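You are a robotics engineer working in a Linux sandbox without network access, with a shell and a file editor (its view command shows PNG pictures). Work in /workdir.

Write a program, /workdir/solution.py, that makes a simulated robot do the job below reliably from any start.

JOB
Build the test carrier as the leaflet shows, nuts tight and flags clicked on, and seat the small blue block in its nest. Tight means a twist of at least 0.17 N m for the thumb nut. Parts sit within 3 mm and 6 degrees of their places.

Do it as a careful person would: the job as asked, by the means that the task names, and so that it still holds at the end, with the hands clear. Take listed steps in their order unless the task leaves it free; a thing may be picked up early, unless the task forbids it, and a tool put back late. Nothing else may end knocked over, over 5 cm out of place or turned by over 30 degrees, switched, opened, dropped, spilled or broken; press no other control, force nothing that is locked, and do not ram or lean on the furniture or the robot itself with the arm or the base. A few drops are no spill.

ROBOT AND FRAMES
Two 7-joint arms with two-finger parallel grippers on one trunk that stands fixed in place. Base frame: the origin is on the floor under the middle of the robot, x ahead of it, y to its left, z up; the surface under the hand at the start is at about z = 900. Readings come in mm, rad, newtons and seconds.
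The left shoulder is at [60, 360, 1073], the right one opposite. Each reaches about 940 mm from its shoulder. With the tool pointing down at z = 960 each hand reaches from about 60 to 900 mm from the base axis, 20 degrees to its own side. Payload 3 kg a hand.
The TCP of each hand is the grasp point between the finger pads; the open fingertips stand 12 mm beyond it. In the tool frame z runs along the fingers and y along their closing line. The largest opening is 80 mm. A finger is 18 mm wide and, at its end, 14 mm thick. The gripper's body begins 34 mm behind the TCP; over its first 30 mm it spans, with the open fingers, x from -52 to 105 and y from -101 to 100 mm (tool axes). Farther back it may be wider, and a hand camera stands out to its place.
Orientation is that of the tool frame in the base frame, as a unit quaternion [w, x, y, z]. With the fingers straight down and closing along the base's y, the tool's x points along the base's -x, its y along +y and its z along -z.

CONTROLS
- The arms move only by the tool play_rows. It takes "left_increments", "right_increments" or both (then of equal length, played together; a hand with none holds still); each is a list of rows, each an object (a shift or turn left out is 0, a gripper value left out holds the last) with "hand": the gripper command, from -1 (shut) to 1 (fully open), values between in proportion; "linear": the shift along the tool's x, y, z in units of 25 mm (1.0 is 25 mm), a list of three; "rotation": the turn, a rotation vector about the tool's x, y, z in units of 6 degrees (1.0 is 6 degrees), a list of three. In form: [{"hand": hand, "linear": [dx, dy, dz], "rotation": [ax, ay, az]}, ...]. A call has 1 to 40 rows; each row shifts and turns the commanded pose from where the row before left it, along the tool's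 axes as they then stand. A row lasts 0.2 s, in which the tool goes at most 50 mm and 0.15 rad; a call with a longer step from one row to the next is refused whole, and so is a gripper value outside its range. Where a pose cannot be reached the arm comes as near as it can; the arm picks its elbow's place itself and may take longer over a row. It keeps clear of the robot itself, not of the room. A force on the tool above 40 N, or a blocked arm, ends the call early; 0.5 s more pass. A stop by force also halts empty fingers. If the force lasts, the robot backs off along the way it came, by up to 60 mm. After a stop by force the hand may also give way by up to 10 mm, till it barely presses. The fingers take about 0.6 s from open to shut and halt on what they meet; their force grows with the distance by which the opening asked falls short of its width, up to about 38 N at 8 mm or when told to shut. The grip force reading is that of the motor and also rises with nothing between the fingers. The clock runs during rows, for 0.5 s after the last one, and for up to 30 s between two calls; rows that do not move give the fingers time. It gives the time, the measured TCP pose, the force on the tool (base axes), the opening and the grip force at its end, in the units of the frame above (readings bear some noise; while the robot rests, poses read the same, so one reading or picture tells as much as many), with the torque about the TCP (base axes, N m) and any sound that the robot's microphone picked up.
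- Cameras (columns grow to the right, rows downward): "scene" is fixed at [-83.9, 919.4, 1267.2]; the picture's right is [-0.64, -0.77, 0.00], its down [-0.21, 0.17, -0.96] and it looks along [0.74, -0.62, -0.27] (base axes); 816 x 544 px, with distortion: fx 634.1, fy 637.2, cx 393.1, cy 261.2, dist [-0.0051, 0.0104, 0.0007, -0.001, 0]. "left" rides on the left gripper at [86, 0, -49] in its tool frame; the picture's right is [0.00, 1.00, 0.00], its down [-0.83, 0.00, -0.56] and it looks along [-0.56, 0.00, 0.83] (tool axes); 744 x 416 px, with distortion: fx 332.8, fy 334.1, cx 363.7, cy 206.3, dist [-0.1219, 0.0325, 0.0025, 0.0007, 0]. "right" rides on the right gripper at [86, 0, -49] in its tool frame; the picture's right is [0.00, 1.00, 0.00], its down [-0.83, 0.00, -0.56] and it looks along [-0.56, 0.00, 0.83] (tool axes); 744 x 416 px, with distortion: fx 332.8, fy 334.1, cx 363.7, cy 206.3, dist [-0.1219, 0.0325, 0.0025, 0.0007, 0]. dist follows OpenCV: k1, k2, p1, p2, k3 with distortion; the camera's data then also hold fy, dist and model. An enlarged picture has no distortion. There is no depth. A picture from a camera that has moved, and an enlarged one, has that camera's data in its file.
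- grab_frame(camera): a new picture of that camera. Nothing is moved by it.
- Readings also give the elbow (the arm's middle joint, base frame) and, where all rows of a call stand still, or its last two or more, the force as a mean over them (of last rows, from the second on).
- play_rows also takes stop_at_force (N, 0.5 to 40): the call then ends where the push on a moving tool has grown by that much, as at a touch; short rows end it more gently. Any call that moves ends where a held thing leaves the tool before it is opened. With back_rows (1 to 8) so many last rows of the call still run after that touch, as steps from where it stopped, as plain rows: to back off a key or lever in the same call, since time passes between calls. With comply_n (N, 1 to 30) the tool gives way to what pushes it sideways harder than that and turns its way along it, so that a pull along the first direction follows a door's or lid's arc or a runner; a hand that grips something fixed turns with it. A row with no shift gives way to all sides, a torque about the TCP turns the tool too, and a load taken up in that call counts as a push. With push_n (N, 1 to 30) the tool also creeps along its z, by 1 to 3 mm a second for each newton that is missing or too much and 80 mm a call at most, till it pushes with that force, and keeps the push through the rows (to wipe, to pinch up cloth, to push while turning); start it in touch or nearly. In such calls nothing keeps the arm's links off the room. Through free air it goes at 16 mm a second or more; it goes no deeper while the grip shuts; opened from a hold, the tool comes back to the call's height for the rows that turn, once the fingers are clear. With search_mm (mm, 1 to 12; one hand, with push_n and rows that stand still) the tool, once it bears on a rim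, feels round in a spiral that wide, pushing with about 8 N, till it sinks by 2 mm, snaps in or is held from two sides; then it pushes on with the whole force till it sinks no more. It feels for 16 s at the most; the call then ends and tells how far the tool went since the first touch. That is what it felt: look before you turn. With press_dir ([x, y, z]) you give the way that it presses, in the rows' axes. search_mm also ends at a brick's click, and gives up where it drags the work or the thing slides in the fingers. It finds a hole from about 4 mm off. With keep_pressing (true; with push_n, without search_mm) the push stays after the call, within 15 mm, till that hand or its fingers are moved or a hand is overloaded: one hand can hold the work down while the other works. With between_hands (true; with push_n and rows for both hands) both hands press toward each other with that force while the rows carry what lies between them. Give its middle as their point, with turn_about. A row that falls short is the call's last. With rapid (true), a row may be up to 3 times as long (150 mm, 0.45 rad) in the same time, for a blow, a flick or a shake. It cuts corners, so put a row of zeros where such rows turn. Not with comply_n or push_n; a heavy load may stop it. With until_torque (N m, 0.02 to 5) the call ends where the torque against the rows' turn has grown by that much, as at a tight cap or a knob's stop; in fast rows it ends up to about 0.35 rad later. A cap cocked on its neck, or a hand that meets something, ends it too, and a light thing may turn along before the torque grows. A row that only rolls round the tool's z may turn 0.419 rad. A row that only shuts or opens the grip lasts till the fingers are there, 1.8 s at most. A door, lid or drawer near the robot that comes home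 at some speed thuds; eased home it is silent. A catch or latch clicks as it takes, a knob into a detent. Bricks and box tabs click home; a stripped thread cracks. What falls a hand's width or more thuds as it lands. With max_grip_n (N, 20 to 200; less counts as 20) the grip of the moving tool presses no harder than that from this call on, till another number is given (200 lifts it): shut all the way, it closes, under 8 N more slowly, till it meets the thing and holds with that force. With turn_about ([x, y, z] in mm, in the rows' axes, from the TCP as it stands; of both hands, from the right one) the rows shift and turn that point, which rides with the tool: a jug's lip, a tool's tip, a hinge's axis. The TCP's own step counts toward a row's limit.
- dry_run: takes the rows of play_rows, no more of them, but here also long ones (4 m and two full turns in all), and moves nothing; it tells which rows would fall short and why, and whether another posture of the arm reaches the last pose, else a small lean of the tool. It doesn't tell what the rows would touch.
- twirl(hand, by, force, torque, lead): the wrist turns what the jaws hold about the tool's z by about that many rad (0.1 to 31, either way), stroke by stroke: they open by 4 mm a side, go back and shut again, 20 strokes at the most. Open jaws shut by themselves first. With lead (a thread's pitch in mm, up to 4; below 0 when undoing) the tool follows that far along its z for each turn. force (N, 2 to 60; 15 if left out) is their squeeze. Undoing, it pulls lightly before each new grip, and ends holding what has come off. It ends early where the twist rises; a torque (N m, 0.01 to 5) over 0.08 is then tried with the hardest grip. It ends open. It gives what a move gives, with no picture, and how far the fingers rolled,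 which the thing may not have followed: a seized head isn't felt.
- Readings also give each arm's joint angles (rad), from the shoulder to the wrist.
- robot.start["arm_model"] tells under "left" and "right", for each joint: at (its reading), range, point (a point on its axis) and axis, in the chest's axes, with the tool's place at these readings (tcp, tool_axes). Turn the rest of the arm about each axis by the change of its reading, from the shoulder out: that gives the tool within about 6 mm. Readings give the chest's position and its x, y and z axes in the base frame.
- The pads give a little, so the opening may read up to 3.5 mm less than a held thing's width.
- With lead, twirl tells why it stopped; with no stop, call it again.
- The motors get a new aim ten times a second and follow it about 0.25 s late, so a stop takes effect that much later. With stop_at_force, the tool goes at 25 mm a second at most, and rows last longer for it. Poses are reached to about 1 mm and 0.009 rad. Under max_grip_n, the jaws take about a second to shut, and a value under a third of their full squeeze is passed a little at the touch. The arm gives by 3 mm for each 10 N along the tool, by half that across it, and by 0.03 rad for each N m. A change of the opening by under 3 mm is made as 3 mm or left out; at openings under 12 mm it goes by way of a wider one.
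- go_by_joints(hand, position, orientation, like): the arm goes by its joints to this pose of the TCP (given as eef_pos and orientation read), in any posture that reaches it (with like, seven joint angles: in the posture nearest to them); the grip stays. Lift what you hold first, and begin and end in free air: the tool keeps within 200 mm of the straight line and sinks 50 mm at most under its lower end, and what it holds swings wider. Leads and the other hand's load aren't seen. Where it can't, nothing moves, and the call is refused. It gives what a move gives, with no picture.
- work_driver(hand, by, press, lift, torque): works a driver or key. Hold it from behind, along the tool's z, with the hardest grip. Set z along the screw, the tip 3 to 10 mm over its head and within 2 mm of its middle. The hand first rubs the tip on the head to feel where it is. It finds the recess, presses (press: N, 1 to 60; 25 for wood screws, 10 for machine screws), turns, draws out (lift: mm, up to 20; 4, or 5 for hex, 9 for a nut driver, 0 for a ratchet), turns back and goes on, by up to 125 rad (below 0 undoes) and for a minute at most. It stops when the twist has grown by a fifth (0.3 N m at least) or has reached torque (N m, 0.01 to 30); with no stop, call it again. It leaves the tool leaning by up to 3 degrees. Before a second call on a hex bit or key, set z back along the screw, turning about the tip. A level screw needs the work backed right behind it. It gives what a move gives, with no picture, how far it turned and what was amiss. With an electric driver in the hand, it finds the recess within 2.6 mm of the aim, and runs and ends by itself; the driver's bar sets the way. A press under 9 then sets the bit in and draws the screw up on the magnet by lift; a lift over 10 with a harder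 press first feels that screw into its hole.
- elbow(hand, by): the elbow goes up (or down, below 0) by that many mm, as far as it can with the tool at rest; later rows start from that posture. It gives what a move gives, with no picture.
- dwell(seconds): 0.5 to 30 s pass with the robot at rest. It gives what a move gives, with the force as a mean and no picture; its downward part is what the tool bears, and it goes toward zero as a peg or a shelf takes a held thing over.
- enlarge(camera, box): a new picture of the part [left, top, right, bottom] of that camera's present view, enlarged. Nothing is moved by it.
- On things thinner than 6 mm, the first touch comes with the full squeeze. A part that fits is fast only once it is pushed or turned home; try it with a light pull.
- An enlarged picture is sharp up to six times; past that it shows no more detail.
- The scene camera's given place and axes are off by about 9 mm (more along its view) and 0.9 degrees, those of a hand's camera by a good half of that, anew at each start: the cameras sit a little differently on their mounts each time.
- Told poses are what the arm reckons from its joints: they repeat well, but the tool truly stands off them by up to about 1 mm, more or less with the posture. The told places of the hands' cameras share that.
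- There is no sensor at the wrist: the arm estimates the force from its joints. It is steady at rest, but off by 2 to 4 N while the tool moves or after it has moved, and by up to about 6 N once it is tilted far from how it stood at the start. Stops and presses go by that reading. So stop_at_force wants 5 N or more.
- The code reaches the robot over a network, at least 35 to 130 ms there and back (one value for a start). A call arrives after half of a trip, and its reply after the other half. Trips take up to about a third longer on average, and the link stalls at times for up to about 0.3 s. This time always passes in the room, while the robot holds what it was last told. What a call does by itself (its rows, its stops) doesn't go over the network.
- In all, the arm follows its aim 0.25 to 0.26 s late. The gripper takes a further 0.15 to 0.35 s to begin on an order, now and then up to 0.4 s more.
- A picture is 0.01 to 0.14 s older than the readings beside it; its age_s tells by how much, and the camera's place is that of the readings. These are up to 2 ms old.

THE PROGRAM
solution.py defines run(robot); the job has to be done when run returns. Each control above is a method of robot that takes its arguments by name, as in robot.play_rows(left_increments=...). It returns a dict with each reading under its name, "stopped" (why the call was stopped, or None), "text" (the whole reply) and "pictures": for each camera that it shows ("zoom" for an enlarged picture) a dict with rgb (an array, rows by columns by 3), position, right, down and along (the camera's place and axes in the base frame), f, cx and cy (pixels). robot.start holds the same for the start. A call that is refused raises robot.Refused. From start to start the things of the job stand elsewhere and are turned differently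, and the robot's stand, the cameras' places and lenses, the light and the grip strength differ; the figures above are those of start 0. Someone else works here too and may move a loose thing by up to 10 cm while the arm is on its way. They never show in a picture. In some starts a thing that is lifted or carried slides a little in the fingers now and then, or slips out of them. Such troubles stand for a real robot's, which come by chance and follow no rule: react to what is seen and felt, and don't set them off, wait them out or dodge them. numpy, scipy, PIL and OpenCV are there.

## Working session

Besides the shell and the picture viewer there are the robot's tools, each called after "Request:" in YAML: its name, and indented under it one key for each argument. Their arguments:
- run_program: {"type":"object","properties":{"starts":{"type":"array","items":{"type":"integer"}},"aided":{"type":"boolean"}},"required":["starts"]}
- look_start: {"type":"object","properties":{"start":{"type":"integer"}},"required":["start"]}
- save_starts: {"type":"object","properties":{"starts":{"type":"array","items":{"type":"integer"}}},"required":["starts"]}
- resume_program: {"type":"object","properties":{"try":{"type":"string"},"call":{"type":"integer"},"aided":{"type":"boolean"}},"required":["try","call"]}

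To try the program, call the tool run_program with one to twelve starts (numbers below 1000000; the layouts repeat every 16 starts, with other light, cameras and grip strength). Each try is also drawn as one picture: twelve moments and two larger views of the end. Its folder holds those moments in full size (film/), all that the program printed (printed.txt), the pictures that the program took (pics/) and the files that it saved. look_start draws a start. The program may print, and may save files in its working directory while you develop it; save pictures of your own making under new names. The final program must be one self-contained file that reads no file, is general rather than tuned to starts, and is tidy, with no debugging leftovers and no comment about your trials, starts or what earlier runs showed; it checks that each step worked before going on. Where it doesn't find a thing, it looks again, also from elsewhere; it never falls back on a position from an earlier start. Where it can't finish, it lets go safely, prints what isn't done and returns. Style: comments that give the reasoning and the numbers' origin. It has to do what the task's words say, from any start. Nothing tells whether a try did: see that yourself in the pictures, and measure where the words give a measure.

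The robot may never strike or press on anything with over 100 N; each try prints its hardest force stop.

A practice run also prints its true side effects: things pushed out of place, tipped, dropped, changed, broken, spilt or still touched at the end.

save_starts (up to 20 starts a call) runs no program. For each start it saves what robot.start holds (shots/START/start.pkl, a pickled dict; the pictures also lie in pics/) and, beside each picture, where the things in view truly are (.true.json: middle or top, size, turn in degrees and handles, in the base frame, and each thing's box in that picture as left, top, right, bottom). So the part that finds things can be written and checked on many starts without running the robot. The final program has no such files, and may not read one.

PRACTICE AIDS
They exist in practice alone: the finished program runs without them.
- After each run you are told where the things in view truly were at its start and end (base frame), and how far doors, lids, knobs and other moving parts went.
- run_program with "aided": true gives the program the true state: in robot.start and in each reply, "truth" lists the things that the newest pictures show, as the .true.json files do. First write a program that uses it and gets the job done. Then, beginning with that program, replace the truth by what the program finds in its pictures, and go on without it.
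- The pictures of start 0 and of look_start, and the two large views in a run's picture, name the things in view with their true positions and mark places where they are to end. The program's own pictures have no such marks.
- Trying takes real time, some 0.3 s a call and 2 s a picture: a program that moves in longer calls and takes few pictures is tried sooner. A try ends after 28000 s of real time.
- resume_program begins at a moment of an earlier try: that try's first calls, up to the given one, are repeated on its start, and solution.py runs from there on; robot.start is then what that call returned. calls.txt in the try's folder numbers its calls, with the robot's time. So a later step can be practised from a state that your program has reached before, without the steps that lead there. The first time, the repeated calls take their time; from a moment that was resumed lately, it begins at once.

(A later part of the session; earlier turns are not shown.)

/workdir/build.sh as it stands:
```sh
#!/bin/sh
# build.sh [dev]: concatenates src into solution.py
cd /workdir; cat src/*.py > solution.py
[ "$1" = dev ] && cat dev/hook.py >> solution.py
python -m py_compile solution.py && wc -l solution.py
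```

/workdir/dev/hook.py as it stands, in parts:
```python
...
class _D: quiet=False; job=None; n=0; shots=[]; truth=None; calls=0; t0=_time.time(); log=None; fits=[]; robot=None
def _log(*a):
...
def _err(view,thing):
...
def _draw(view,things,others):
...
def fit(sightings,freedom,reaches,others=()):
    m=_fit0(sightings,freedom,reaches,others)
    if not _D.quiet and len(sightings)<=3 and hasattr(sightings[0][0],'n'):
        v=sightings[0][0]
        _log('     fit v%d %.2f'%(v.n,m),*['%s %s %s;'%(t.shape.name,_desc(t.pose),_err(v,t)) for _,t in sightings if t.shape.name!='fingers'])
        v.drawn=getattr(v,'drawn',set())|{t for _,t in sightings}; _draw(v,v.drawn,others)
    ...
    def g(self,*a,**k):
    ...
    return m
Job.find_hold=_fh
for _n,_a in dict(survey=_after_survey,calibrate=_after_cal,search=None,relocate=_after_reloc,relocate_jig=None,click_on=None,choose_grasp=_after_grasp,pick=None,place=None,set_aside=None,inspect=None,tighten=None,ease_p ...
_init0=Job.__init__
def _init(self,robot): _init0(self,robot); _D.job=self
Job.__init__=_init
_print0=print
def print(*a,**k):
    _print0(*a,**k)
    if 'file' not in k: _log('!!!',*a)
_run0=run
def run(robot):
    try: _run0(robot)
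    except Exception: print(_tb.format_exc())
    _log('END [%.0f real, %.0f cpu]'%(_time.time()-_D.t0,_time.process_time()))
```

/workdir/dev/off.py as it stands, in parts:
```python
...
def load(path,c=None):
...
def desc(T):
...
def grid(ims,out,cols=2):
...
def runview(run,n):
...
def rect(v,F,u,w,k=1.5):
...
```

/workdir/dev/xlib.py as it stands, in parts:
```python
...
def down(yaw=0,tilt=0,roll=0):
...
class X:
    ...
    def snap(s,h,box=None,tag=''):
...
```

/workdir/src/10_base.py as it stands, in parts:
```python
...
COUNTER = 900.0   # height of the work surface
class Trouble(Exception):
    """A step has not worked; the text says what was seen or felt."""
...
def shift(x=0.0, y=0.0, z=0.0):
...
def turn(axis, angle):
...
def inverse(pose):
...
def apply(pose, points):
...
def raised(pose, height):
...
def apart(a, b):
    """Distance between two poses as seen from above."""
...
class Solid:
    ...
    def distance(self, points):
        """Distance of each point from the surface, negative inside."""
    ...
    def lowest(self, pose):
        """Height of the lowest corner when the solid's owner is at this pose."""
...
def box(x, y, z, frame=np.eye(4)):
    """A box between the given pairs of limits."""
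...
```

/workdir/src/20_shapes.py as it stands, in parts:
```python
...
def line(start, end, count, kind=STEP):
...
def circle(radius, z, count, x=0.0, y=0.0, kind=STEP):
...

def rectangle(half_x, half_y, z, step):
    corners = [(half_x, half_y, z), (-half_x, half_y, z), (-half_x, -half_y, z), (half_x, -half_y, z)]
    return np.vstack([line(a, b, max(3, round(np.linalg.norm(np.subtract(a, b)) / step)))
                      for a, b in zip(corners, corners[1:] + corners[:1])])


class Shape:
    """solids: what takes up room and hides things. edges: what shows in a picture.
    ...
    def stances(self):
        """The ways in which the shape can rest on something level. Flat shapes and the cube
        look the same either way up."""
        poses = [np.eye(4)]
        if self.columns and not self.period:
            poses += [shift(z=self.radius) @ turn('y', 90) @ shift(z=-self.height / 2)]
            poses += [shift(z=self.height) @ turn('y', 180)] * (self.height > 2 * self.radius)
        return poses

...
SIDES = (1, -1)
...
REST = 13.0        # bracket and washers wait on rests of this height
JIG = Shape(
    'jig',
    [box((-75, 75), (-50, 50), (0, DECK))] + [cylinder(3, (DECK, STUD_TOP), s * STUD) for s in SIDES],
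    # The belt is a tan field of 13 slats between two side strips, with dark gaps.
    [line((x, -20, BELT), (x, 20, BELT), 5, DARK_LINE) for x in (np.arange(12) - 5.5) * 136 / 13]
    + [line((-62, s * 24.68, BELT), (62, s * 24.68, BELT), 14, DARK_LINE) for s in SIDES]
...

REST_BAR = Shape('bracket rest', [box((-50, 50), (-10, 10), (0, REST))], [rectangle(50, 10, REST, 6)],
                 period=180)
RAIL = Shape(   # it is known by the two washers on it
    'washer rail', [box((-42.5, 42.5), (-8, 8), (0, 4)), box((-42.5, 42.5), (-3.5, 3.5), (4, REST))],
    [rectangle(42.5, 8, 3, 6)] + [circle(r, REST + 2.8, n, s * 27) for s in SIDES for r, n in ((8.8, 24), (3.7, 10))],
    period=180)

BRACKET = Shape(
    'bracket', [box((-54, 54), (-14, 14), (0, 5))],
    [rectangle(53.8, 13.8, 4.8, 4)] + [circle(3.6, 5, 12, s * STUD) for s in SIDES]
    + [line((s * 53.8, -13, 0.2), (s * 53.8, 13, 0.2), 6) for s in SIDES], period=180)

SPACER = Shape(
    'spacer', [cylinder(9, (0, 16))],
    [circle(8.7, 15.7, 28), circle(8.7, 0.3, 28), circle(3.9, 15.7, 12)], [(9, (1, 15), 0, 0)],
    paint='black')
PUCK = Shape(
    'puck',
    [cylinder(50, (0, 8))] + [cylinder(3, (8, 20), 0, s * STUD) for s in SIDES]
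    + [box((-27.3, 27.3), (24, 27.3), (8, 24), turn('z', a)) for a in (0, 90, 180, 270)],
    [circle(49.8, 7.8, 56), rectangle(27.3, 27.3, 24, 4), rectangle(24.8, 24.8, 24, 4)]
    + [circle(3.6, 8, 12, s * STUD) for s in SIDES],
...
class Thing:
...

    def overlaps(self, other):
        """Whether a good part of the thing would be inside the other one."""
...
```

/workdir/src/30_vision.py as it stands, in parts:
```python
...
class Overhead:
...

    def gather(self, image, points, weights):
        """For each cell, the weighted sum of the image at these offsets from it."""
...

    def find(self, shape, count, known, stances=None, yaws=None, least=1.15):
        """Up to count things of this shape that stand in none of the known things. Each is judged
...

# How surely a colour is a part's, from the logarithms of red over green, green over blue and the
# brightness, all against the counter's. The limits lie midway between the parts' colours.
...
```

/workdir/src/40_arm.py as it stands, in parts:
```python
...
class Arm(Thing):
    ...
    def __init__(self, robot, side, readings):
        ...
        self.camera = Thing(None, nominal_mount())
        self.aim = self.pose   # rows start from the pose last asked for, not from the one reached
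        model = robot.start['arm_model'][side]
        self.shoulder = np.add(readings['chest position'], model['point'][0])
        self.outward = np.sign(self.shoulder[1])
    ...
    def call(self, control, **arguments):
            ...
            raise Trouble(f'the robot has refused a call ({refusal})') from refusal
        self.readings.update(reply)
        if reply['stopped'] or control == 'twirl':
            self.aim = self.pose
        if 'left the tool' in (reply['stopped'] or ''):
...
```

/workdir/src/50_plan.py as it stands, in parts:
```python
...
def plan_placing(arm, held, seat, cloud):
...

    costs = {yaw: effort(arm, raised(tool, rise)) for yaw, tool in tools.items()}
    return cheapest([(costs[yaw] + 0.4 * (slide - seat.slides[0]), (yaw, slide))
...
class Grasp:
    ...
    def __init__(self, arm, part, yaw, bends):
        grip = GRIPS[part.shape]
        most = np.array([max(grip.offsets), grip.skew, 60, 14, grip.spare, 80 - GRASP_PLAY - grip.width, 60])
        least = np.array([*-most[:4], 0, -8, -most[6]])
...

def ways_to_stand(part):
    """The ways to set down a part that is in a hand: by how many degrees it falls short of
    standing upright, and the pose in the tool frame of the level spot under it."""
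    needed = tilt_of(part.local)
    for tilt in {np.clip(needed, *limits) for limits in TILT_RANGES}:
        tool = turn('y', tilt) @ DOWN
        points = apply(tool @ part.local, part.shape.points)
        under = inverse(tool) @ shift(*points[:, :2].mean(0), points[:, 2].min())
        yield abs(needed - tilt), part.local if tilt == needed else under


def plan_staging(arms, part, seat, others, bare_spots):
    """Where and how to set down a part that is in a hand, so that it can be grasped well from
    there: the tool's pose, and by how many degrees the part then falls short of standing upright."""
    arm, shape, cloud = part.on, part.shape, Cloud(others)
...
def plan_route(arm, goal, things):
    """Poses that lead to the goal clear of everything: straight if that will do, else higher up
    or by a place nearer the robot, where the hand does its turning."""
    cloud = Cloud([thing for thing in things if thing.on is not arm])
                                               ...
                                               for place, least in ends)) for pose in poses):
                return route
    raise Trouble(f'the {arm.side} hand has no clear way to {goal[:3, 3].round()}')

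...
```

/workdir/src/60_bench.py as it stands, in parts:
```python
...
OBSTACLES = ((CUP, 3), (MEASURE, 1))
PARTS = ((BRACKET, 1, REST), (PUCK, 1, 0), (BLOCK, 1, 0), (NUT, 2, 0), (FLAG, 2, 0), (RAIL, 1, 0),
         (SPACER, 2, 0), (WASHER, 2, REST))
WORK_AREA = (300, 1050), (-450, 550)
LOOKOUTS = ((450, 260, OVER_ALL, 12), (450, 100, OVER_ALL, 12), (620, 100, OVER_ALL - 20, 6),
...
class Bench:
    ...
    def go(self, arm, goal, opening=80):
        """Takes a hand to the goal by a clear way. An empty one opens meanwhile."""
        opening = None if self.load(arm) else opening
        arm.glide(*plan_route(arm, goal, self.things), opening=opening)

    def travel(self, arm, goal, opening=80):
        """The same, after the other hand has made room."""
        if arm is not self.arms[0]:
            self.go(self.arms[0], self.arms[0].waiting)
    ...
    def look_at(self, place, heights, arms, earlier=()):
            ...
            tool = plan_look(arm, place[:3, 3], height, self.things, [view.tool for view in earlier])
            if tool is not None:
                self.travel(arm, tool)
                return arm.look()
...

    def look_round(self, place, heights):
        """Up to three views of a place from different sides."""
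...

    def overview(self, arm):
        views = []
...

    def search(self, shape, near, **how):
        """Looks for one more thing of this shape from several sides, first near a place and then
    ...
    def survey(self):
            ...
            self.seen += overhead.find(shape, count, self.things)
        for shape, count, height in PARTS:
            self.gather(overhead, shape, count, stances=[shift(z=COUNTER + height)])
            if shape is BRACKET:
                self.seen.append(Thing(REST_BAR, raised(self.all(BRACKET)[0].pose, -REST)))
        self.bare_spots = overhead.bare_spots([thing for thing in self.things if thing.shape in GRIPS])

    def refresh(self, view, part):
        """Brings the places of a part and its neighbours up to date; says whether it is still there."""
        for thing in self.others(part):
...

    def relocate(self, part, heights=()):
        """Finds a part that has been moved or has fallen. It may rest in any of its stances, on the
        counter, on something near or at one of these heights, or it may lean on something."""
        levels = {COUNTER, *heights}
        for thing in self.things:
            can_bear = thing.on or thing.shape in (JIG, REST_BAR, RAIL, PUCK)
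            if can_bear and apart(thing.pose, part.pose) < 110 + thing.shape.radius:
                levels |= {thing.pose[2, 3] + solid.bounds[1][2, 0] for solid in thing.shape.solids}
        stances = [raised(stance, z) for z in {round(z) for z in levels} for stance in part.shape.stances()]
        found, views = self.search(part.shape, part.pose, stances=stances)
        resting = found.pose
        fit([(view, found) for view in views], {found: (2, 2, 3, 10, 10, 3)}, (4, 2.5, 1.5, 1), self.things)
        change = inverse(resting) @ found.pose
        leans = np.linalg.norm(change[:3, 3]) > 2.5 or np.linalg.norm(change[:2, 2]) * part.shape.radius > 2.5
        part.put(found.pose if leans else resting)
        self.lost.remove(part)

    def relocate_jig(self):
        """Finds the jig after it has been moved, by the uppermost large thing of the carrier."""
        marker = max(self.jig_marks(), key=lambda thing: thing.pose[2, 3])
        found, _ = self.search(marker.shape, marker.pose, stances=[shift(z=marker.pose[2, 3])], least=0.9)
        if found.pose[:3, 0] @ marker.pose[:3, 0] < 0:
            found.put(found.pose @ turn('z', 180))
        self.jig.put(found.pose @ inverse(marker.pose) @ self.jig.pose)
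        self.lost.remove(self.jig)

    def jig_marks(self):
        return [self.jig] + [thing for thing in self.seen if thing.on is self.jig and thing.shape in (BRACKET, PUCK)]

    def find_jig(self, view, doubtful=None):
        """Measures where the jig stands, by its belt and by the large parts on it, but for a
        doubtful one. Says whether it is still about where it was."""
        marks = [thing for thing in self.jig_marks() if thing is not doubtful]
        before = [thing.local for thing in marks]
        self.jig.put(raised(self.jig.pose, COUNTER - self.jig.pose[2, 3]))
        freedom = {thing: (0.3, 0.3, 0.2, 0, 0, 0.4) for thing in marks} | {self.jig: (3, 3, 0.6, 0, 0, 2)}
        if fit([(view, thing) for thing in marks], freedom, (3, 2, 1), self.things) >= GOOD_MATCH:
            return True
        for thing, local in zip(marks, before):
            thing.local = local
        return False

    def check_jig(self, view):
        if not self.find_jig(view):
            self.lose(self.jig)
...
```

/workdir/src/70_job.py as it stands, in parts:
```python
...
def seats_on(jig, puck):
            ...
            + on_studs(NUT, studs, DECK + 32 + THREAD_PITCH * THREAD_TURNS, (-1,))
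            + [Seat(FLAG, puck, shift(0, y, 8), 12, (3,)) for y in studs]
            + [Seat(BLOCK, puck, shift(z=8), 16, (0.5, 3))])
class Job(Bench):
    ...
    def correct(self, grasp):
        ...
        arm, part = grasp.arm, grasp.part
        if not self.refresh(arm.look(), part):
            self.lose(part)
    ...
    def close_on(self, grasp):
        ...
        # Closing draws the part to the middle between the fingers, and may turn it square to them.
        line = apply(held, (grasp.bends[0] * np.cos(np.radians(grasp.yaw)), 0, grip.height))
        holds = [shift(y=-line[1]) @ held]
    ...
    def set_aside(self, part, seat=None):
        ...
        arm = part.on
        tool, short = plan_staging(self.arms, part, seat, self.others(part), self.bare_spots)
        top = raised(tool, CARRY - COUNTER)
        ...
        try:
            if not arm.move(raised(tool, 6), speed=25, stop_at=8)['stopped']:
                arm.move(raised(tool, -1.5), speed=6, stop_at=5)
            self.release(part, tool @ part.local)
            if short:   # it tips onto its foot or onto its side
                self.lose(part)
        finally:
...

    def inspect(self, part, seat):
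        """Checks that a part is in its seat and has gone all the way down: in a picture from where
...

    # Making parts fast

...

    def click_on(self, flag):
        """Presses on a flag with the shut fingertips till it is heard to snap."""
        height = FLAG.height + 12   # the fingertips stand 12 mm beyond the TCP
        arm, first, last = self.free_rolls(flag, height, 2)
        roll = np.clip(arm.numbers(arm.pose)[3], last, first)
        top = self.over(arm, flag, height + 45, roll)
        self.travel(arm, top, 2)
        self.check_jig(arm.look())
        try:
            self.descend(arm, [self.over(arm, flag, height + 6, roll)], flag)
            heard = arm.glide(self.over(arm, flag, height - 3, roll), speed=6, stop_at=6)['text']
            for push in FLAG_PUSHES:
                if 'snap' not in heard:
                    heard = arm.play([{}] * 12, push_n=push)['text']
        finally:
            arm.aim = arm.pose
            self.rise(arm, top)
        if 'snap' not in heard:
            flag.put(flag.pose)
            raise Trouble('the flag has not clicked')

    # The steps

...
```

View /tmp/g.png

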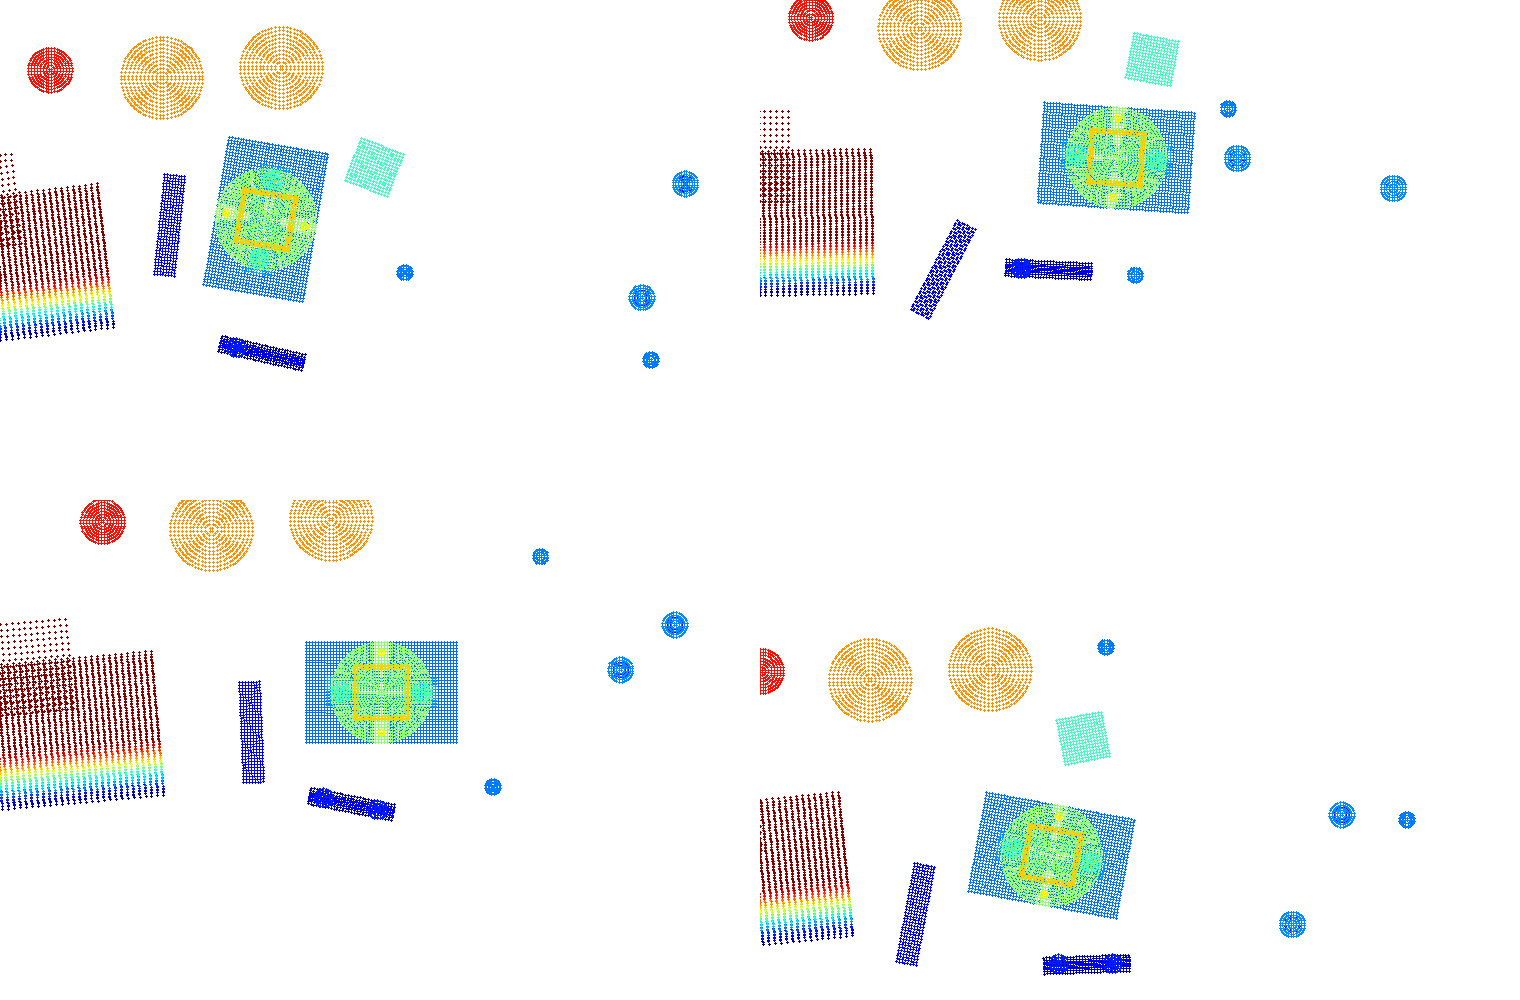

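```bash
cd /workdir; export OMP_NUM_THREADS=1 OPENBLAS_NUM_THREADS=1; cat > /tmp/a.py <<'E'
exec(open('/workdir/dev/off.py').read())
def rule(v,F,z,u,w,k=6):
    im=rect(v,F@shift(z=z),u,w,k)
    im=(255*(im/255.)**0.6).astype(np.uint8)
    for a in range(-50,51,10): cv2.line(im,(int((a-u[0])*k),0),(int((a-u[0])*k),12),(0,0,255),1)
    for b in range(-10,11,5): cv2.line(im,(0,int((w[1]-b)*k)),(12,int((w[1]-b)*k)),(0,0,255),1)
    return im
ims=[]
v=runview('021_start46',38); F=[t for t in v.things if t.shape is REST_BAR][0].pose; print(desc(F),[t for t in v.truth if 'rest' in t['name']])
ims+=[rule(v,F,z,(-60,60),(-20,20)) for z in (4,13)]
v=runview('021_start46',43); F=[t for t in v.things if t.shape is RAIL][0].pose; print(desc(F))
ims+=[rule(v,F,z,(-60,60),(-20,20)) for z in (4,13)]
v=runview('021_start46',41); 
ims+=[rule(v,F,z,(-60,60),(-20,20)) for z in (4,13)]
v=runview('021_start40',50); F=[t for t in v.things if t.shape is RAIL][0].pose; print(desc(F))
ims+=[rule(v,F,z,(-60,60),(-20,20)) for z in (4,13)]
grid(ims,'/tmp/g.png')
E
python /tmp/a.py
```

```text
[415.57 274.5  900.   169.45  -0.    -0.  ] [{'name': 'parts rest', 'centre': [416.0, 275.0, 906.0], 'size': [100.0, 20.0, 13.0], 'yaw': -10.0, 'tilt': 0, 'foot_top_z': [900.0, 913.0]}, {'name': 'parts rest', 'centre': [366.0, 104.0, 906.0], 'size': [16.0, 85.0, 13.0], 'yaw': 0.0, 'tilt': 0, 'foot_top_z': [900.0, 913.0]}]
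[365.43 103.27 900.    92.05  -0.     0.  ]
[518.78 254.94 900.   104.66   0.    -0.  ]
```

View /tmp/g.png

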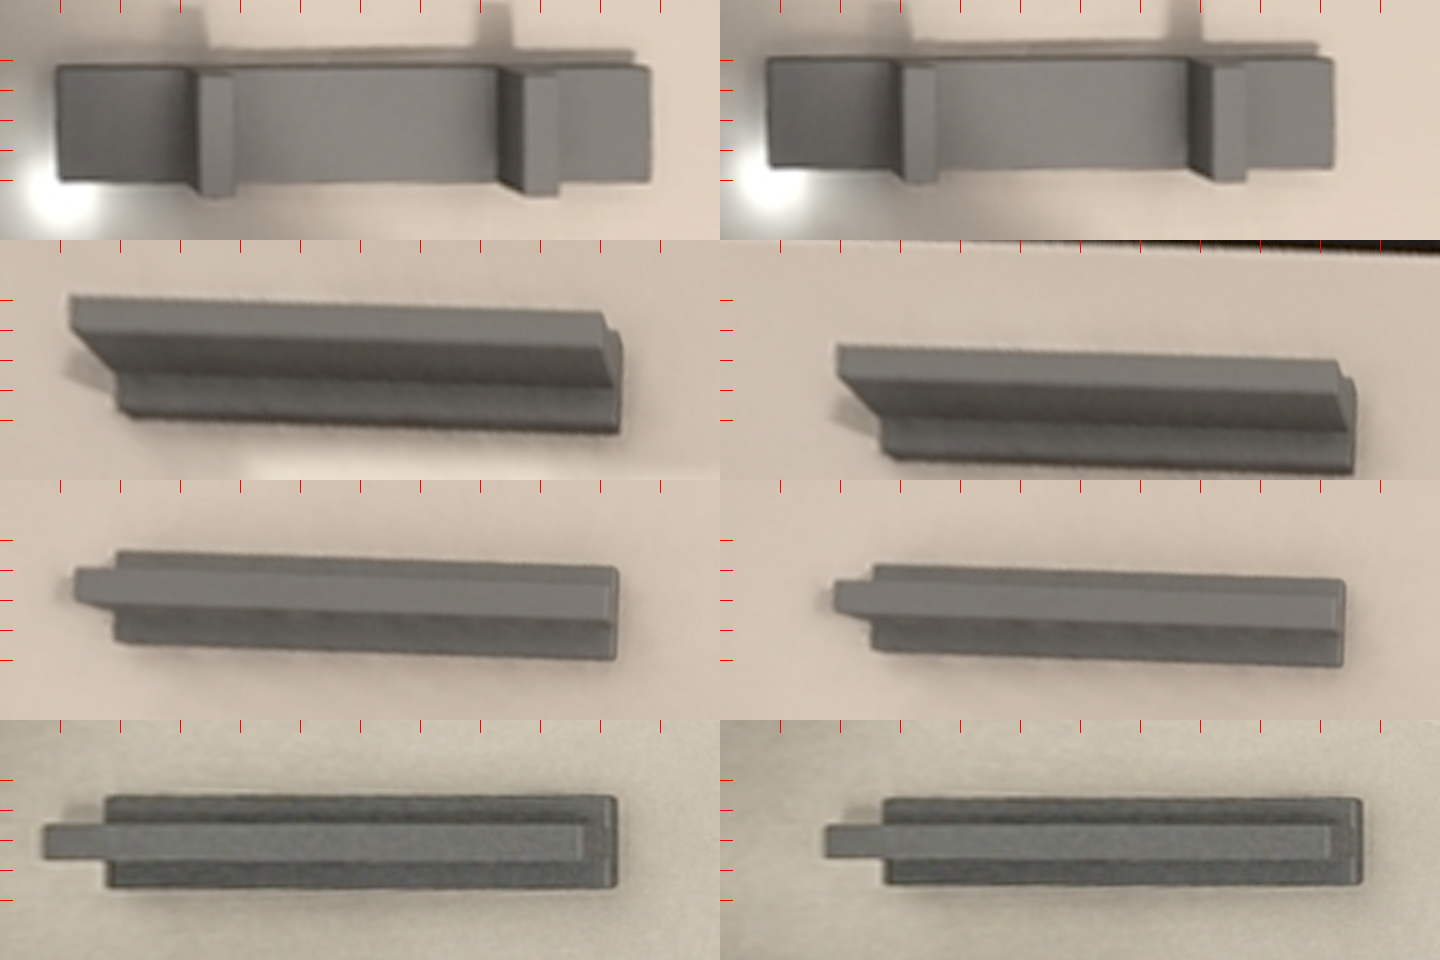

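```bash
cd /workdir; cp -r src /tmp/src_021; python - <<'E'
import re
def sub(f,a,b,n=1):
    s=open(f).read(); assert s.count(a)>=1,(f,a); assert n!=1 or s.count(a)==1,(f,a,s.count(a)); open(f,'w').write(s.replace(a,b))
S='src/20_shapes.py'
sub(S,'''def rectangle(half_x, half_y, z, step):
    corners = [(half_x, half_y, z), (-half_x, half_y, z), (-half_x, -half_y, z), (half_x, -half_y, z)]
''','''def rectangle(half_x, half_y, z, step, x=0.0):
    corners = [(x + sx * half_x, sy * half_y, z) for sx, sy in ((1, 1), (-1, 1), (-1, -1), (1, -1))]
''')
sub(S,'''            poses += [shift(z=self.radius) @ turn('y', 90) @ shift(z=-self.height / 2)]
            poses += [shift(z=self.height) @ turn('y', 180)] * (self.height > 2 * self.radius)
''','''            poses.append(shift(z=self.radius) @ turn('y', 90) @ shift(z=-self.height / 2))
            if len(self.solids) > 1:
                poses.append(shift(z=self.height) @ turn('y', 180))
''')
sub(S,'''Flat shapes and the cube
        look the same either way up."""''','''Flat shapes, a plain tube
        and the cube look the same either way up."""''')
s=open(S).read()
a=s.index("REST_BAR = Shape("); b=s.index("BRACKET = Shape(")
s=s[:a]+'''REST_BAR = Shape(   # a plate with two crossbars
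    'bracket rest',
    [box((-50, 50), (-10, 10), (0, 3))] + [box((s * 23.3, s * 28.7), (-10, 10), (3, REST)) for s in SIDES],
    [rectangle(50, 10, 3, 6)] + [rectangle(2.7, 10, REST, 4, s * 26) for s in SIDES], period=180, paint='black')

RAIL = Shape(   # a plate with a ridge
    'washer rail', [box((-42.5, 42.5), (-8, 8), (0, 3)), box((-42.5, 42.5), (-2.7, 2.7), (3, REST))],
    [rectangle(42.5, 8, 3, 6), rectangle(42.5, 2.7, REST, 6)], period=180, paint='black')

ON_RAIL = 27.0   # the washers wait this far from its middle, and are found together with it
LOADED_RAIL = Shape(
    'rail with the washers', RAIL.solids,
    [rectangle(42.5, 8, 3, 6)]
    + [circle(radius, REST + 2.8, count, s * ON_RAIL) for s in SIDES for radius, count in ((8.8, 24), (3.7, 10))],
    period=180)

'''+s[b:]
s=s.replace(", period=180, paint='black')",", period=180)")
a=s.index("    def overlaps(self, other):")
s=s[:a]+'''    def depths(self, other):
        """How deep each point of the thing's surface lies in another thing."""
        if apart(self.pose, other.pose) > self.shape.radius + other.shape.radius + self.shape.height:
            return np.array([-np.inf])
        points = apply(inverse(other.pose), self.points())
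        return -np.min([solid.distance(points) for solid in other.shape.solids], 0)

    def overlaps(self, other):
        """Whether a good part of the thing would be inside the other one, or is that one again."""
        if self.shape is other.shape and np.linalg.norm(self.points().mean(0) - other.points().mean(0)) < 8:
            return True
        return np.mean(self.depths(other) > 1.5) > 0.05

    def is_borne(self, things):
        """Whether the thing rests on the counter or on one of these things."""
        lowered = Thing(self.shape, raised(self.pose, -2.5))
        return lowered.points()[:, 2].min() < COUNTER or any(lowered.depths(thing).max() > 0 for thing in things)

'''
open(S,'w').write(s)

V='src/30_vision.py'
s=open(V).read()
a=s.index("    def find(self, shape, count, known"); b=s.index("# How surely a colour")
s=s[:a]+'''    def find(self, shape, count, known, stances=None, bearers=None, yaws=None, least=1.15):
        """Up to count things of this shape that stand in none of the known things and, if bearers
        are given, on one of those or on the counter. Each is judged by its score and the share of
        its edges that match; real parts get 1.3 to 1.8 in all."""
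        def is_possible(guess):
            return not any(map(guess[0].overlaps, known)) and (bearers is None or guess[0].is_borne(bearers))

        found = []
        for stance in stances or [shift(z=COUNTER)]:
            guesses = ((Thing(shape, pose), score) for pose, score in self.candidates(shape, stance, yaws))
            for thing, score in itertools.islice(filter(is_possible, guesses), count + 2):
                reach = max(4.0, shape.radius / 30)
                found.append((score + settle(thing, self.views, known, reach), thing))
        things = []
        for worth, thing in sorted(found, key=lambda entry: -entry[0]):
            if worth >= least and not any(map(thing.overlaps, things + known)):
                things.append(thing)
        return things[:count]


'''+s[b:]
open(V,'w').write(s)
E
grep -n "LEAST_TILT\|ALL_ROUND\|RELAY" src/*.py
```

```text
src/50_plan.py:5:ALL_ROUND = tuple(range(0, 360, 15))
src/50_plan.py:8:RELAY = 40.0               # the cost of setting a part down to grasp it anew
src/50_plan.py:9:LEAST_TILT = -16           # with the camera tilted lower, a part and its seat are seen too flat to aim
src/50_plan.py:94:    if seat.mouth and tilt_of(held) < LEAST_TILT:
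src/50_plan.py:186:            relay = RELAY + 2 * abs(tilt_of(held) - np.clip(tilt_of(held), *TILT_RANGES[0]))
src/50_plan.py:246:        return min(plan_grasp(arms, there, seat, others + [there], thorough=False)[1], 10 * RELAY)
src/50_plan.py:289:    for yaw, tilt in itertools.product(ALL_ROUND, (20, 10, 0, -10, -20)):
src/70_job.py:215:        if cost > RELAY or abs(tilt_of(part.local)) > 60:
```

```bash
cd /workdir; cat > /tmp/ed.py <<'E'
def sub(f,a,b,n=1):
    s=open(f).read(); assert s.count(a)>=1,(f,a); assert n!=1 or s.count(a)==1,(f,a,s.count(a)); open(f,'w').write(s.replace(a,b))
def span(f,a,b,new):
    s=open(f).read(); i=s.index(a); j=s.index(b,i) if b else len(s); open(f,'w').write(s[:i]+new+s[j:])
S,V,A,P,B,J=('/workdir/src/%s.py'%n for n in ('20_shapes','30_vision','40_arm','50_plan','60_bench','70_job'))
E
python - <<'E'
exec(open('/tmp/ed.py').read())
sub(P,"LEAST_TILT = -16           # with the camera tilted lower, a part and its seat are seen too flat to aim\n","FLAT_VIEW = -12            # with the tool tilted lower, a part and its seat are seen ever flatter\n")
sub(P,"ALL_ROUND = tuple(range(0, 360, 15))\n","")
sub(P,"itertools.product(ALL_ROUND, (20","itertools.product(range(0, 360, 15), (20")
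sub(P,'''    if seat.mouth and tilt_of(held) < LEAST_TILT:
        return None, np.inf
''','''    aiming = 0.6 * max(0.0, FLAT_VIEW - tilt_of(held)) ** 2 if seat.mouth else 0.0
    if aiming > 2 * RELAY:
        return None, np.inf
''')
sub(P,"costs = {yaw: effort(arm, raised(tool, rise)) for","costs = {yaw: aiming + effort(arm, raised(tool, rise)) for")
sub(P,"most = np.array([max(grip.offsets), grip.skew,","most = np.array([max(4, *grip.offsets), grip.skew,")
span(P,"def ways_to_stand","def plan_staging",'''def ways_to_stand(part):
    """The ways to set down a part that is in a hand: by how many degrees it falls short of
    standing upright, and the pose in the tool frame of the level spot under it and the fingers."""
    needed = tilt_of(part.local)
    for tilt in {np.clip(needed, *limits) for limits in TILT_RANGES}:
        tool = turn('y', tilt) @ DOWN
        points = apply(tool @ part.local, part.shape.points)
        foot = points[:, 2].min()
        drop = max(0.0, foot + 3 - min(pad.lowest(tool) for pad in fingers(0).solids))
        under = part.local if tilt == needed else inverse(tool) @ shift(*points[:, :2].mean(0), foot)
        yield abs(needed - tilt), raised_along(under, -drop)


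'''.replace("raised_along(under, -drop)","under @ shift(z=-drop)"))
sub(P,'''    """Poses that lead to the goal clear of everything: straight if that will do, else higher up
    or by a place nearer the robot, where the hand does its turning."""''','''    """Poses that lead to the goal clear of everything: straight if that will do, else higher up
    or by a place nearer the robot, where the hand does its turning. None if there is no way."""''')
sub(P,"""                return route
    raise Trouble(f'the {arm.side} hand has no clear way to {goal[:3, 3].round()}')""","""                return route
    return None""")

sub(A,"        self.aim = self.pose   # rows start from the pose last asked for, not from the one reached\n",
"        self.aim = self.pose   # rows start from the pose last asked for, not from the one reached\n        self.has_heard_snap = False\n")
sub(A,"        self.readings.update(reply)\n","        self.readings.update(reply)\n        self.has_heard_snap |= 'snap' in reply['text']\n")

sub(B,'''PARTS = ((BRACKET, 1, REST), (PUCK, 1, 0), (BLOCK, 1, 0), (NUT, 2, 0), (FLAG, 2, 0), (RAIL, 1, 0),
         (SPACER, 2, 0), (WASHER, 2, REST))
''','''PARTS = (BRACKET, 1, REST), (PUCK, 1, 0), (BLOCK, 1, 0), (NUT, 2, 0), (FLAG, 2, 0), (LOADED_RAIL, 1, 0), (SPACER, 2, 0)
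''')
sub(B,'''        opening = None if self.load(arm) else opening
        arm.glide(*plan_route(arm, goal, self.things), opening=opening)
''','''        opening = None if self.load(arm) else opening
        route = plan_route(arm, goal, self.things)
        if not route:
            raise Trouble(f'the {arm.side} hand has no clear way to {goal[:3, 3].round()}')
        arm.glide(*route, opening=opening)
''')
sub(B,"            if tool is not None:\n","            if tool is not None and plan_route(arm, tool, self.things):\n")
span(B,"    def look_round(","    def overview",'''    def look_round(self, place):
        """Up to three views of a place from different sides; from high up till the leaflet is found."""
        views, heights = [], (CARRY + 110, OVER_ALL) if self.all(LEAFLET) else (OVER_ALL,)
        while len(views) < 3 and (view := self.look_at(place, heights, list(self.arms), views)):
            views.append(view)
        return views

''')
span(B,"    def search(","    def gather",'''    def recheck(self, views, place):
        """Brings the loose things round a place up to date. Gives those that the views do not show."""
        missing = []
        for thing in self.things:
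            if thing.on is None and apart(thing.pose, place) < 130 + thing.shape.radius:
                before = thing.pose
                if settle(thing, views, self.things) < GOOD_MATCH:
                    thing.put(before)
                    missing.append(thing)
        return missing

    def search(self, shape, near, **how):
        """Looks for one more thing of this shape from several sides, first near a place and then
        all over the counter. Gives it with an overhead picture that has it near the middle."""
        grid = [shift(x, y, COUNTER) for x in (520, 760) for y in (-250, 0, 250, 480)]
        places = [shift(*near[:2, 3], COUNTER)] + sorted(grid, key=lambda place: apart(place, near))
        for place in places:
            for _ in range(2):   # what shows far off the middle has to show again from close by
                if not (views := self.look_round(place)):
                    break
                missing = self.recheck(views, place)   # it may have knocked things out of their places
                known = [thing for thing in self.things if thing not in missing or thing.shape is shape]
                overhead = Overhead(views, *around(place, 150 + shape.radius), self.all(LEAFLET))
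                if not (found := overhead.find(shape, 1, known, **how)):
                    break
                if apart(found[0].pose, place) < 70:
                    return found[0], overhead
                place = shift(*found[0].pose[:2, 3], COUNTER)
        raise Trouble(f'the {shape.name} is nowhere to be seen')

''')
span(B,"        for shape, count, height in PARTS:","        self.bare_spots",'''        for shape, count, height in PARTS:
            first = self.gather(overhead, shape, count, stances=[shift(z=COUNTER + height)])[0]
            if shape is BRACKET:
                self.seen.append(Thing(REST_BAR, raised(first.pose, -REST)))
            if shape is LOADED_RAIL:
                first.shape = RAIL
                self.seen += [Thing(WASHER, first.pose @ shift(s * ON_RAIL, 0, REST)) for s in SIDES]
''')
span(B,"    def refresh(","    def check_jig",'''    def relocate(self, part, heights=()):
        """Finds a part that has been moved or has fallen. It may rest in any of its stances, on the
        counter, on something near or at one of these heights, or it may lean on something."""
        levels = {COUNTER, *heights}
        for thing in self.things:
            can_bear = thing.on or thing.shape in (JIG, REST_BAR, RAIL, PUCK)
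            if can_bear and apart(thing.pose, part.pose) < 110 + thing.shape.radius:
                levels |= {thing.pose[2, 3] + solid.bounds[1][2, 0] for solid in thing.shape.solids}
        stances = [raised(stance, z) for z in {round(z) for z in levels} for stance in part.shape.stances()]
        found, overhead = self.search(part.shape, part.pose, stances=stances, bearers=self.things)
        resting = found.pose
        fit([(view, found) for view in overhead.views], {found: (2, 2, 3, 10, 10, 3)}, (4, 2.5, 1.5, 1), self.things)
        change = inverse(resting) @ found.pose
        leans = np.linalg.norm(change[:3, 3]) > 2.5 or np.linalg.norm(change[:2, 2]) * part.shape.radius > 2.5
        part.put(found.pose if leans else resting)
        self.lost.remove(part)
        for thing in self.recheck(overhead.views, part.pose):
            stances = [raised(stance, COUNTER) for stance in thing.shape.stances()]
            if thing.shape not in (JIG, LEAFLET):
                for again in overhead.find(thing.shape, 1, self.others(thing), stances):
                    thing.put(again.pose)

    def relocate_jig(self):
        """Finds the jig after it has been moved, by the uppermost large thing of the carrier."""
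        marker = max(self.jig_marks(), key=lambda thing: thing.pose[2, 3])
        found, _ = self.search(marker.shape, marker.pose, stances=[shift(z=marker.pose[2, 3])], least=0.9)
        if found.pose[:3, 0] @ marker.pose[:3, 0] < 0:
            found.put(found.pose @ turn('z', 180))
        self.jig.put(found.pose @ inverse(marker.pose) @ self.jig.pose)
        self.lost.remove(self.jig)

    def jig_marks(self):
        return [self.jig] + [thing for thing in self.seen if thing.on is self.jig and thing.shape in (BRACKET, PUCK)]

    def find_jig(self, views, doubtful=None):
        """Measures where the jig stands, by its belt and by the large parts on it, but for a
        doubtful one. Says whether it is still about where it was."""
        marks = [thing for thing in self.jig_marks() if thing is not doubtful]
        before = [thing.local for thing in marks]
        self.jig.put(raised(self.jig.pose, COUNTER - self.jig.pose[2, 3]))
        freedom = {thing: (0.3, 0.3, 0.2, 0, 0, 0.4) for thing in marks} | {self.jig: (3, 3, 0.6, 0, 0, 2)}
        if fit(list(itertools.product(views, marks)), freedom, (3, 2, 1), self.things) >= GOOD_MATCH:
            return True
        for thing, local in zip(marks, before):
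            thing.local = local
        return False

''')
sub(B,"        if not self.find_jig(view):","        if not self.find_jig([view]):")

sub(J,"[Seat(FLAG, puck, shift(0, y, 8), 12, (3,)) for y in studs]","[Seat(FLAG, puck, shift(0, y, 9.5), 10.5, (1.5,)) for y in studs]")
sub(J,"        if not self.refresh(arm.look(), part):","        if part in self.recheck([arm.look()], part.pose):")
sub(J,"        line = apply(held, (grasp.bends[0] * np.cos(np.radians(grasp.yaw)), 0, grip.height))","        line = apply(held @ turn('z', grasp.yaw), (grasp.bends[0], 0, grip.height))")
span(J,"            if not arm.move(raised(tool, 6), speed=25, stop_at=8)","            if short:",'''            if not arm.move(raised(tool, 6), speed=25, stop_at=8)['stopped']:
                arm.move(raised(tool, -3.5), speed=6, stop_at=5)
            pose = tool @ part.local
            self.release(part, raised(pose, COUNTER - apply(pose, part.shape.points)[:, 2].min()))
''')
sub(J,"        if cost > RELAY or abs","        if cost > 1.5 * RELAY or abs")
span(J,"    def inspect(","    # Making parts fast",'''    def is_seated(self, part, views):
        """Whether these views show a part in its seat and all the way down."""
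        home = part.local
        match = fit([(view, part) for view in views], {part: (0.6, 0.6, 3, 1, 1, 1)}, (3, 2, 1), self.things)
        high, part.local = (part.local - home)[2, 3], home
        return match >= GOOD_MATCH and high < 2

    def inspect(self, part, seat):
        """Checks a part that has been put on: in a picture from where the hand is, and if that
        leaves a doubt, from several sides."""
        views = [self.arms[0].look()]
        if self.find_jig(views, part) and self.is_seated(part, views):
            return
        views = self.look_round(part.pose)
        is_jig_there = self.find_jig(views, part)
        if not (is_jig_there and self.is_seated(part, views)):
            self.lose(part)
            if not is_jig_there:
                self.lose(self.jig)
            self.find_lost(seat)
            if part.on is None:
                raise Trouble(f'the {part.shape.name} is not in its place')

''')
span(J,"    def click_on(","    # The steps",'''    def click_on(self, flag):
        """Presses on a flag with the shut fingertips till it is heard to snap."""
        height = FLAG.height + 12   # the fingertips stand 12 mm beyond the TCP
        arm, first, last = self.free_rolls(flag, height, 2)
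        pressing = self.over(arm, flag, height, np.clip(arm.numbers(arm.pose)[3], last, first))
        self.travel(arm, raised(pressing, 45), 2)
        self.check_jig(arm.look())
        pressing[:3, 3] = raised(flag.pose, height)[:3, 3]
        arm.has_heard_snap = False
        try:
            self.descend(arm, [raised(pressing, 6)], flag)
            for push in FLAG_PUSHES:
                if not arm.has_heard_snap:   # the arm gives by less than 0.8 mm for each newton
                    arm.glide(raised(pressing, 4))
                    arm.move(raised(pressing, -0.8 * push), speed=4, stop_at=push)
        finally:
            self.rise(arm, raised(pressing, 45))
        if not arm.has_heard_snap:
            flag.put(flag.pose)
            raise Trouble('the flag has not clicked')

''')
E
python - <<'E'
exec(open('/tmp/ed.py').read())
H='/workdir/dev/hook.py'
sub(H,"Job.find_hold=_fh\n","""Job.find_hold=_fh
def _quiet(owner,name):
    f=getattr(owner,name)
    def g(self,*a,**k):
        q=_D.quiet; _D.quiet=True
        try: return f(self,*a,**k)
        finally: _D.quiet=q
    setattr(owner,name,g)
_quiet(Overhead,'find')
_re0=Job.recheck
def _re(self,views,place):
    q=_D.quiet; _D.quiet=True; before={t:t.pose for t in self.things}; r=_re0(self,views,place); _D.quiet=q
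    near=[t for t in self.things if t.on is None and apart(t.pose,place)<130+t.shape.radius]
    _log('    recheck v%d'%views[0].n,*['%s %s;'%(t.shape.name,'MISSING' if t in r else '%.1f'%apart(t.pose,before[t])) for t in near],*[_err(views[0],t) for t in near if apart(t.pose,place)<6]); _draw(views[0],near,self.things)
    return r
Job.recheck=_re
""")
sub(H,"if not _D.quiet and len(sightings)<=3 and hasattr","if not _D.quiet and 0<len(sightings)<=3 and hasattr")
sub(H,"for _,t in sightings if t.shape.name!='fingers'])","for t in dict.fromkeys(t for _,t in sightings) if t.shape.name!='fingers'])")
E
./build.sh dev; grep -n "click_on" -A3 runs/021_start44/log.txt | cut -c1-150 | head; grep -n "" runs/021_start44/calls.txt | sed -n 280,300p
```

```text
1934 solution.py
493:> click_on flag [1304 real, 62 cpu]
494-  #317 t729 r play_ n3 hand2 [ 614.7   77.7 1035.9  -87.1   -0.1    0.2] F [2.2, -1.1, 0.7] w 1.8 (1s) 
495-  #318 look 63 right
496-     fit v63 0.93 jig [576.2  80.3 900.5  86.2   0.   -0. ] ERR [0.2 0.3 1. ] yaw 0.2 truetilt 0; bracket [576.3  80.2 924.4  86.5   0.   -0. ] ER
--
506:> click_on flag [1325 real, 63 cpu]
507-  #324 t740 r play_ n3 hand2 [ 616.    77.4 1035.9  -87.1    0.4    0.2] F [2.0, 0.1, -1.0] w 1.8 (1s) 
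508-  #325 look 65 right
509-     fit v65 0.95 jig [576.3  80.1 900.5  86.3   0.   -0. ] ERR [0.3 0.1 1. ] yaw 0.3 truetilt 0; bracket [576.4  80.  924.5  86.5   0.   -0. ] ER
--
280:280 640.9 s play_rows
281:281 644.6 s play_rows
282:282 645.6 s play_rows
283:283 649.3 s play_rows
284:284 650.5 s play_rows
285:285 651.8 s play_rows
286:286 655.4 s play_rows
287:287 656.7 s play_rows
288:288 660.3 s play_rows
289:289 661.6 s play_rows
290:290 662.6 s play_rows
291:291 664.2 s play_rows
292:292 665.3 s play_rows
293:293 666.9 s play_rows
294:294 670.5 s play_rows
295:295 696.3 s twirl
296:296 697.9 s play_rows
297:297 698.0 s enlarge
298:298 699.9 s play_rows
299:299 700.0 s enlarge
300:300 701.4 s play_rows
```

```bash
cd /workdir; export OMP_NUM_THREADS=1 OPENBLAS_NUM_THREADS=1; cat dev/t13.py; sed -n 1,25p dev/t6.py
```

```text
exec(open('/workdir/dev/t6.py').read().split("if __name__=='__main__':\n  st")[0])
class R:
    def __init__(s,n): s.start=pickle.load(open(f'shots/{n}/start.pkl','rb'))
for n in map(int,sys.argv[1:]):
    b=Bench(R(n)); V,c=load(glob.glob(f'/workdir/runs/01[12]_start{n}/shots.pkl')[0],{a.side:a.camera for a in b.arms}); t0=time.time()
    def ov(arm):
        vs=[v for v in V[:8] if v.hand==arm.side]; find_fingers(vs); return vs
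    b.overview=ov; b.go=lambda *a:None; b.look_at=lambda *a:None
    for a in b.arms: a.move=lambda *a,**k:None
    try: b.survey()
    except Trouble as e: print(n,e)
    T=world(n); s=''
    for t in b.things:
        u=min([u for u in T if u.shape is t.shape],key=lambda u:apart(u.pose,t.pose)); d=apart(u.pose,t.pose)
        s+=' %s %.1f'%(t.shape.name.split()[-1][:3],d)+(str(desc(t.pose)[:2].round()) if d>6 else '')
    print(n,'%.0fs'%(time.time()-t0),len(b.things),len(T),s,flush=True)
exec(open('/workdir/dev/t3.py').read().split("if __name__")[0])
CUP1={0:(800,370),1:(800,220),2:(700,220),3:(700,170),4:(750,320),5:(750,220),6:(750,220),7:(750,270),8:(800,370),9:(650,170),10:(800,270),11:(700,320),12:(750,220),13:(700,220),14:(650,320),15:(800,170)}
LF.update({0:(630,653,-86.5),2:(540,501,-85.5)})
def world(n):
    T=truth(n); x,y=CUP1[n]
    T+=[Thing(CUP,shift(x,y,900)),Thing(CUP,shift(x+10,y-120,900)),Thing(MEASURE,shift(x+10,y+110,900))]
    w=[t.pose for t in T if t.shape is WASHER]
    T.append(Thing(RAIL,shift(*(w[0][:2,3]+w[1][:2,3])/2,900)@turn('z',heading(w[0][:2,3]-w[1][:2,3]))))
    T.append(Thing(REST_BAR,[t.pose for t in T if t.shape is BRACKET][0]@shift(z=-13)))
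    T.append(Thing(LEAFLET,shift(*LF[n][:2],900)@turn('z',LF[n][2])))
    return T
if __name__=='__main__':
  st={}
  for n in range(16):
    V,c=survey(n); V=V[:8]; T=world(n)
    for h in c: c[h].local=C[n][h]
    t0=time.time()
    O=Overhead(V,(300,1050),(-450,550),[T[-1]])
    for s in (JIG,CUP,MEASURE,RAIL,BRACKET,PUCK,BLOCK,NUT,FLAG,SPACER,WASHER):
        tr=[t for t in T if t.shape is s]; good=[];bad=[]
        for P,sc in O.candidates(s,shift(z=tr[0].pose[2,3]),len(tr)+4):
            t=Thing(s,P); q=fit([(v,t) for v in V],{t:(4,4,0,0,0,4 if s.period else 0)},(4,2.5,1.5),[T[-1]]) or 0
            d=min(apart(t.pose,u.pose) for u in tr)
            if d<5: good.append((sc,q,d,n))
            elif d>s.radius: bad.append((sc,q,n,min(T,key=lambda u:apart(t.pose,u.pose)).shape.name if min(apart(t.pose,u.pose) for u in T)<45 else str(desc(t.pose)[:2].round())))
```

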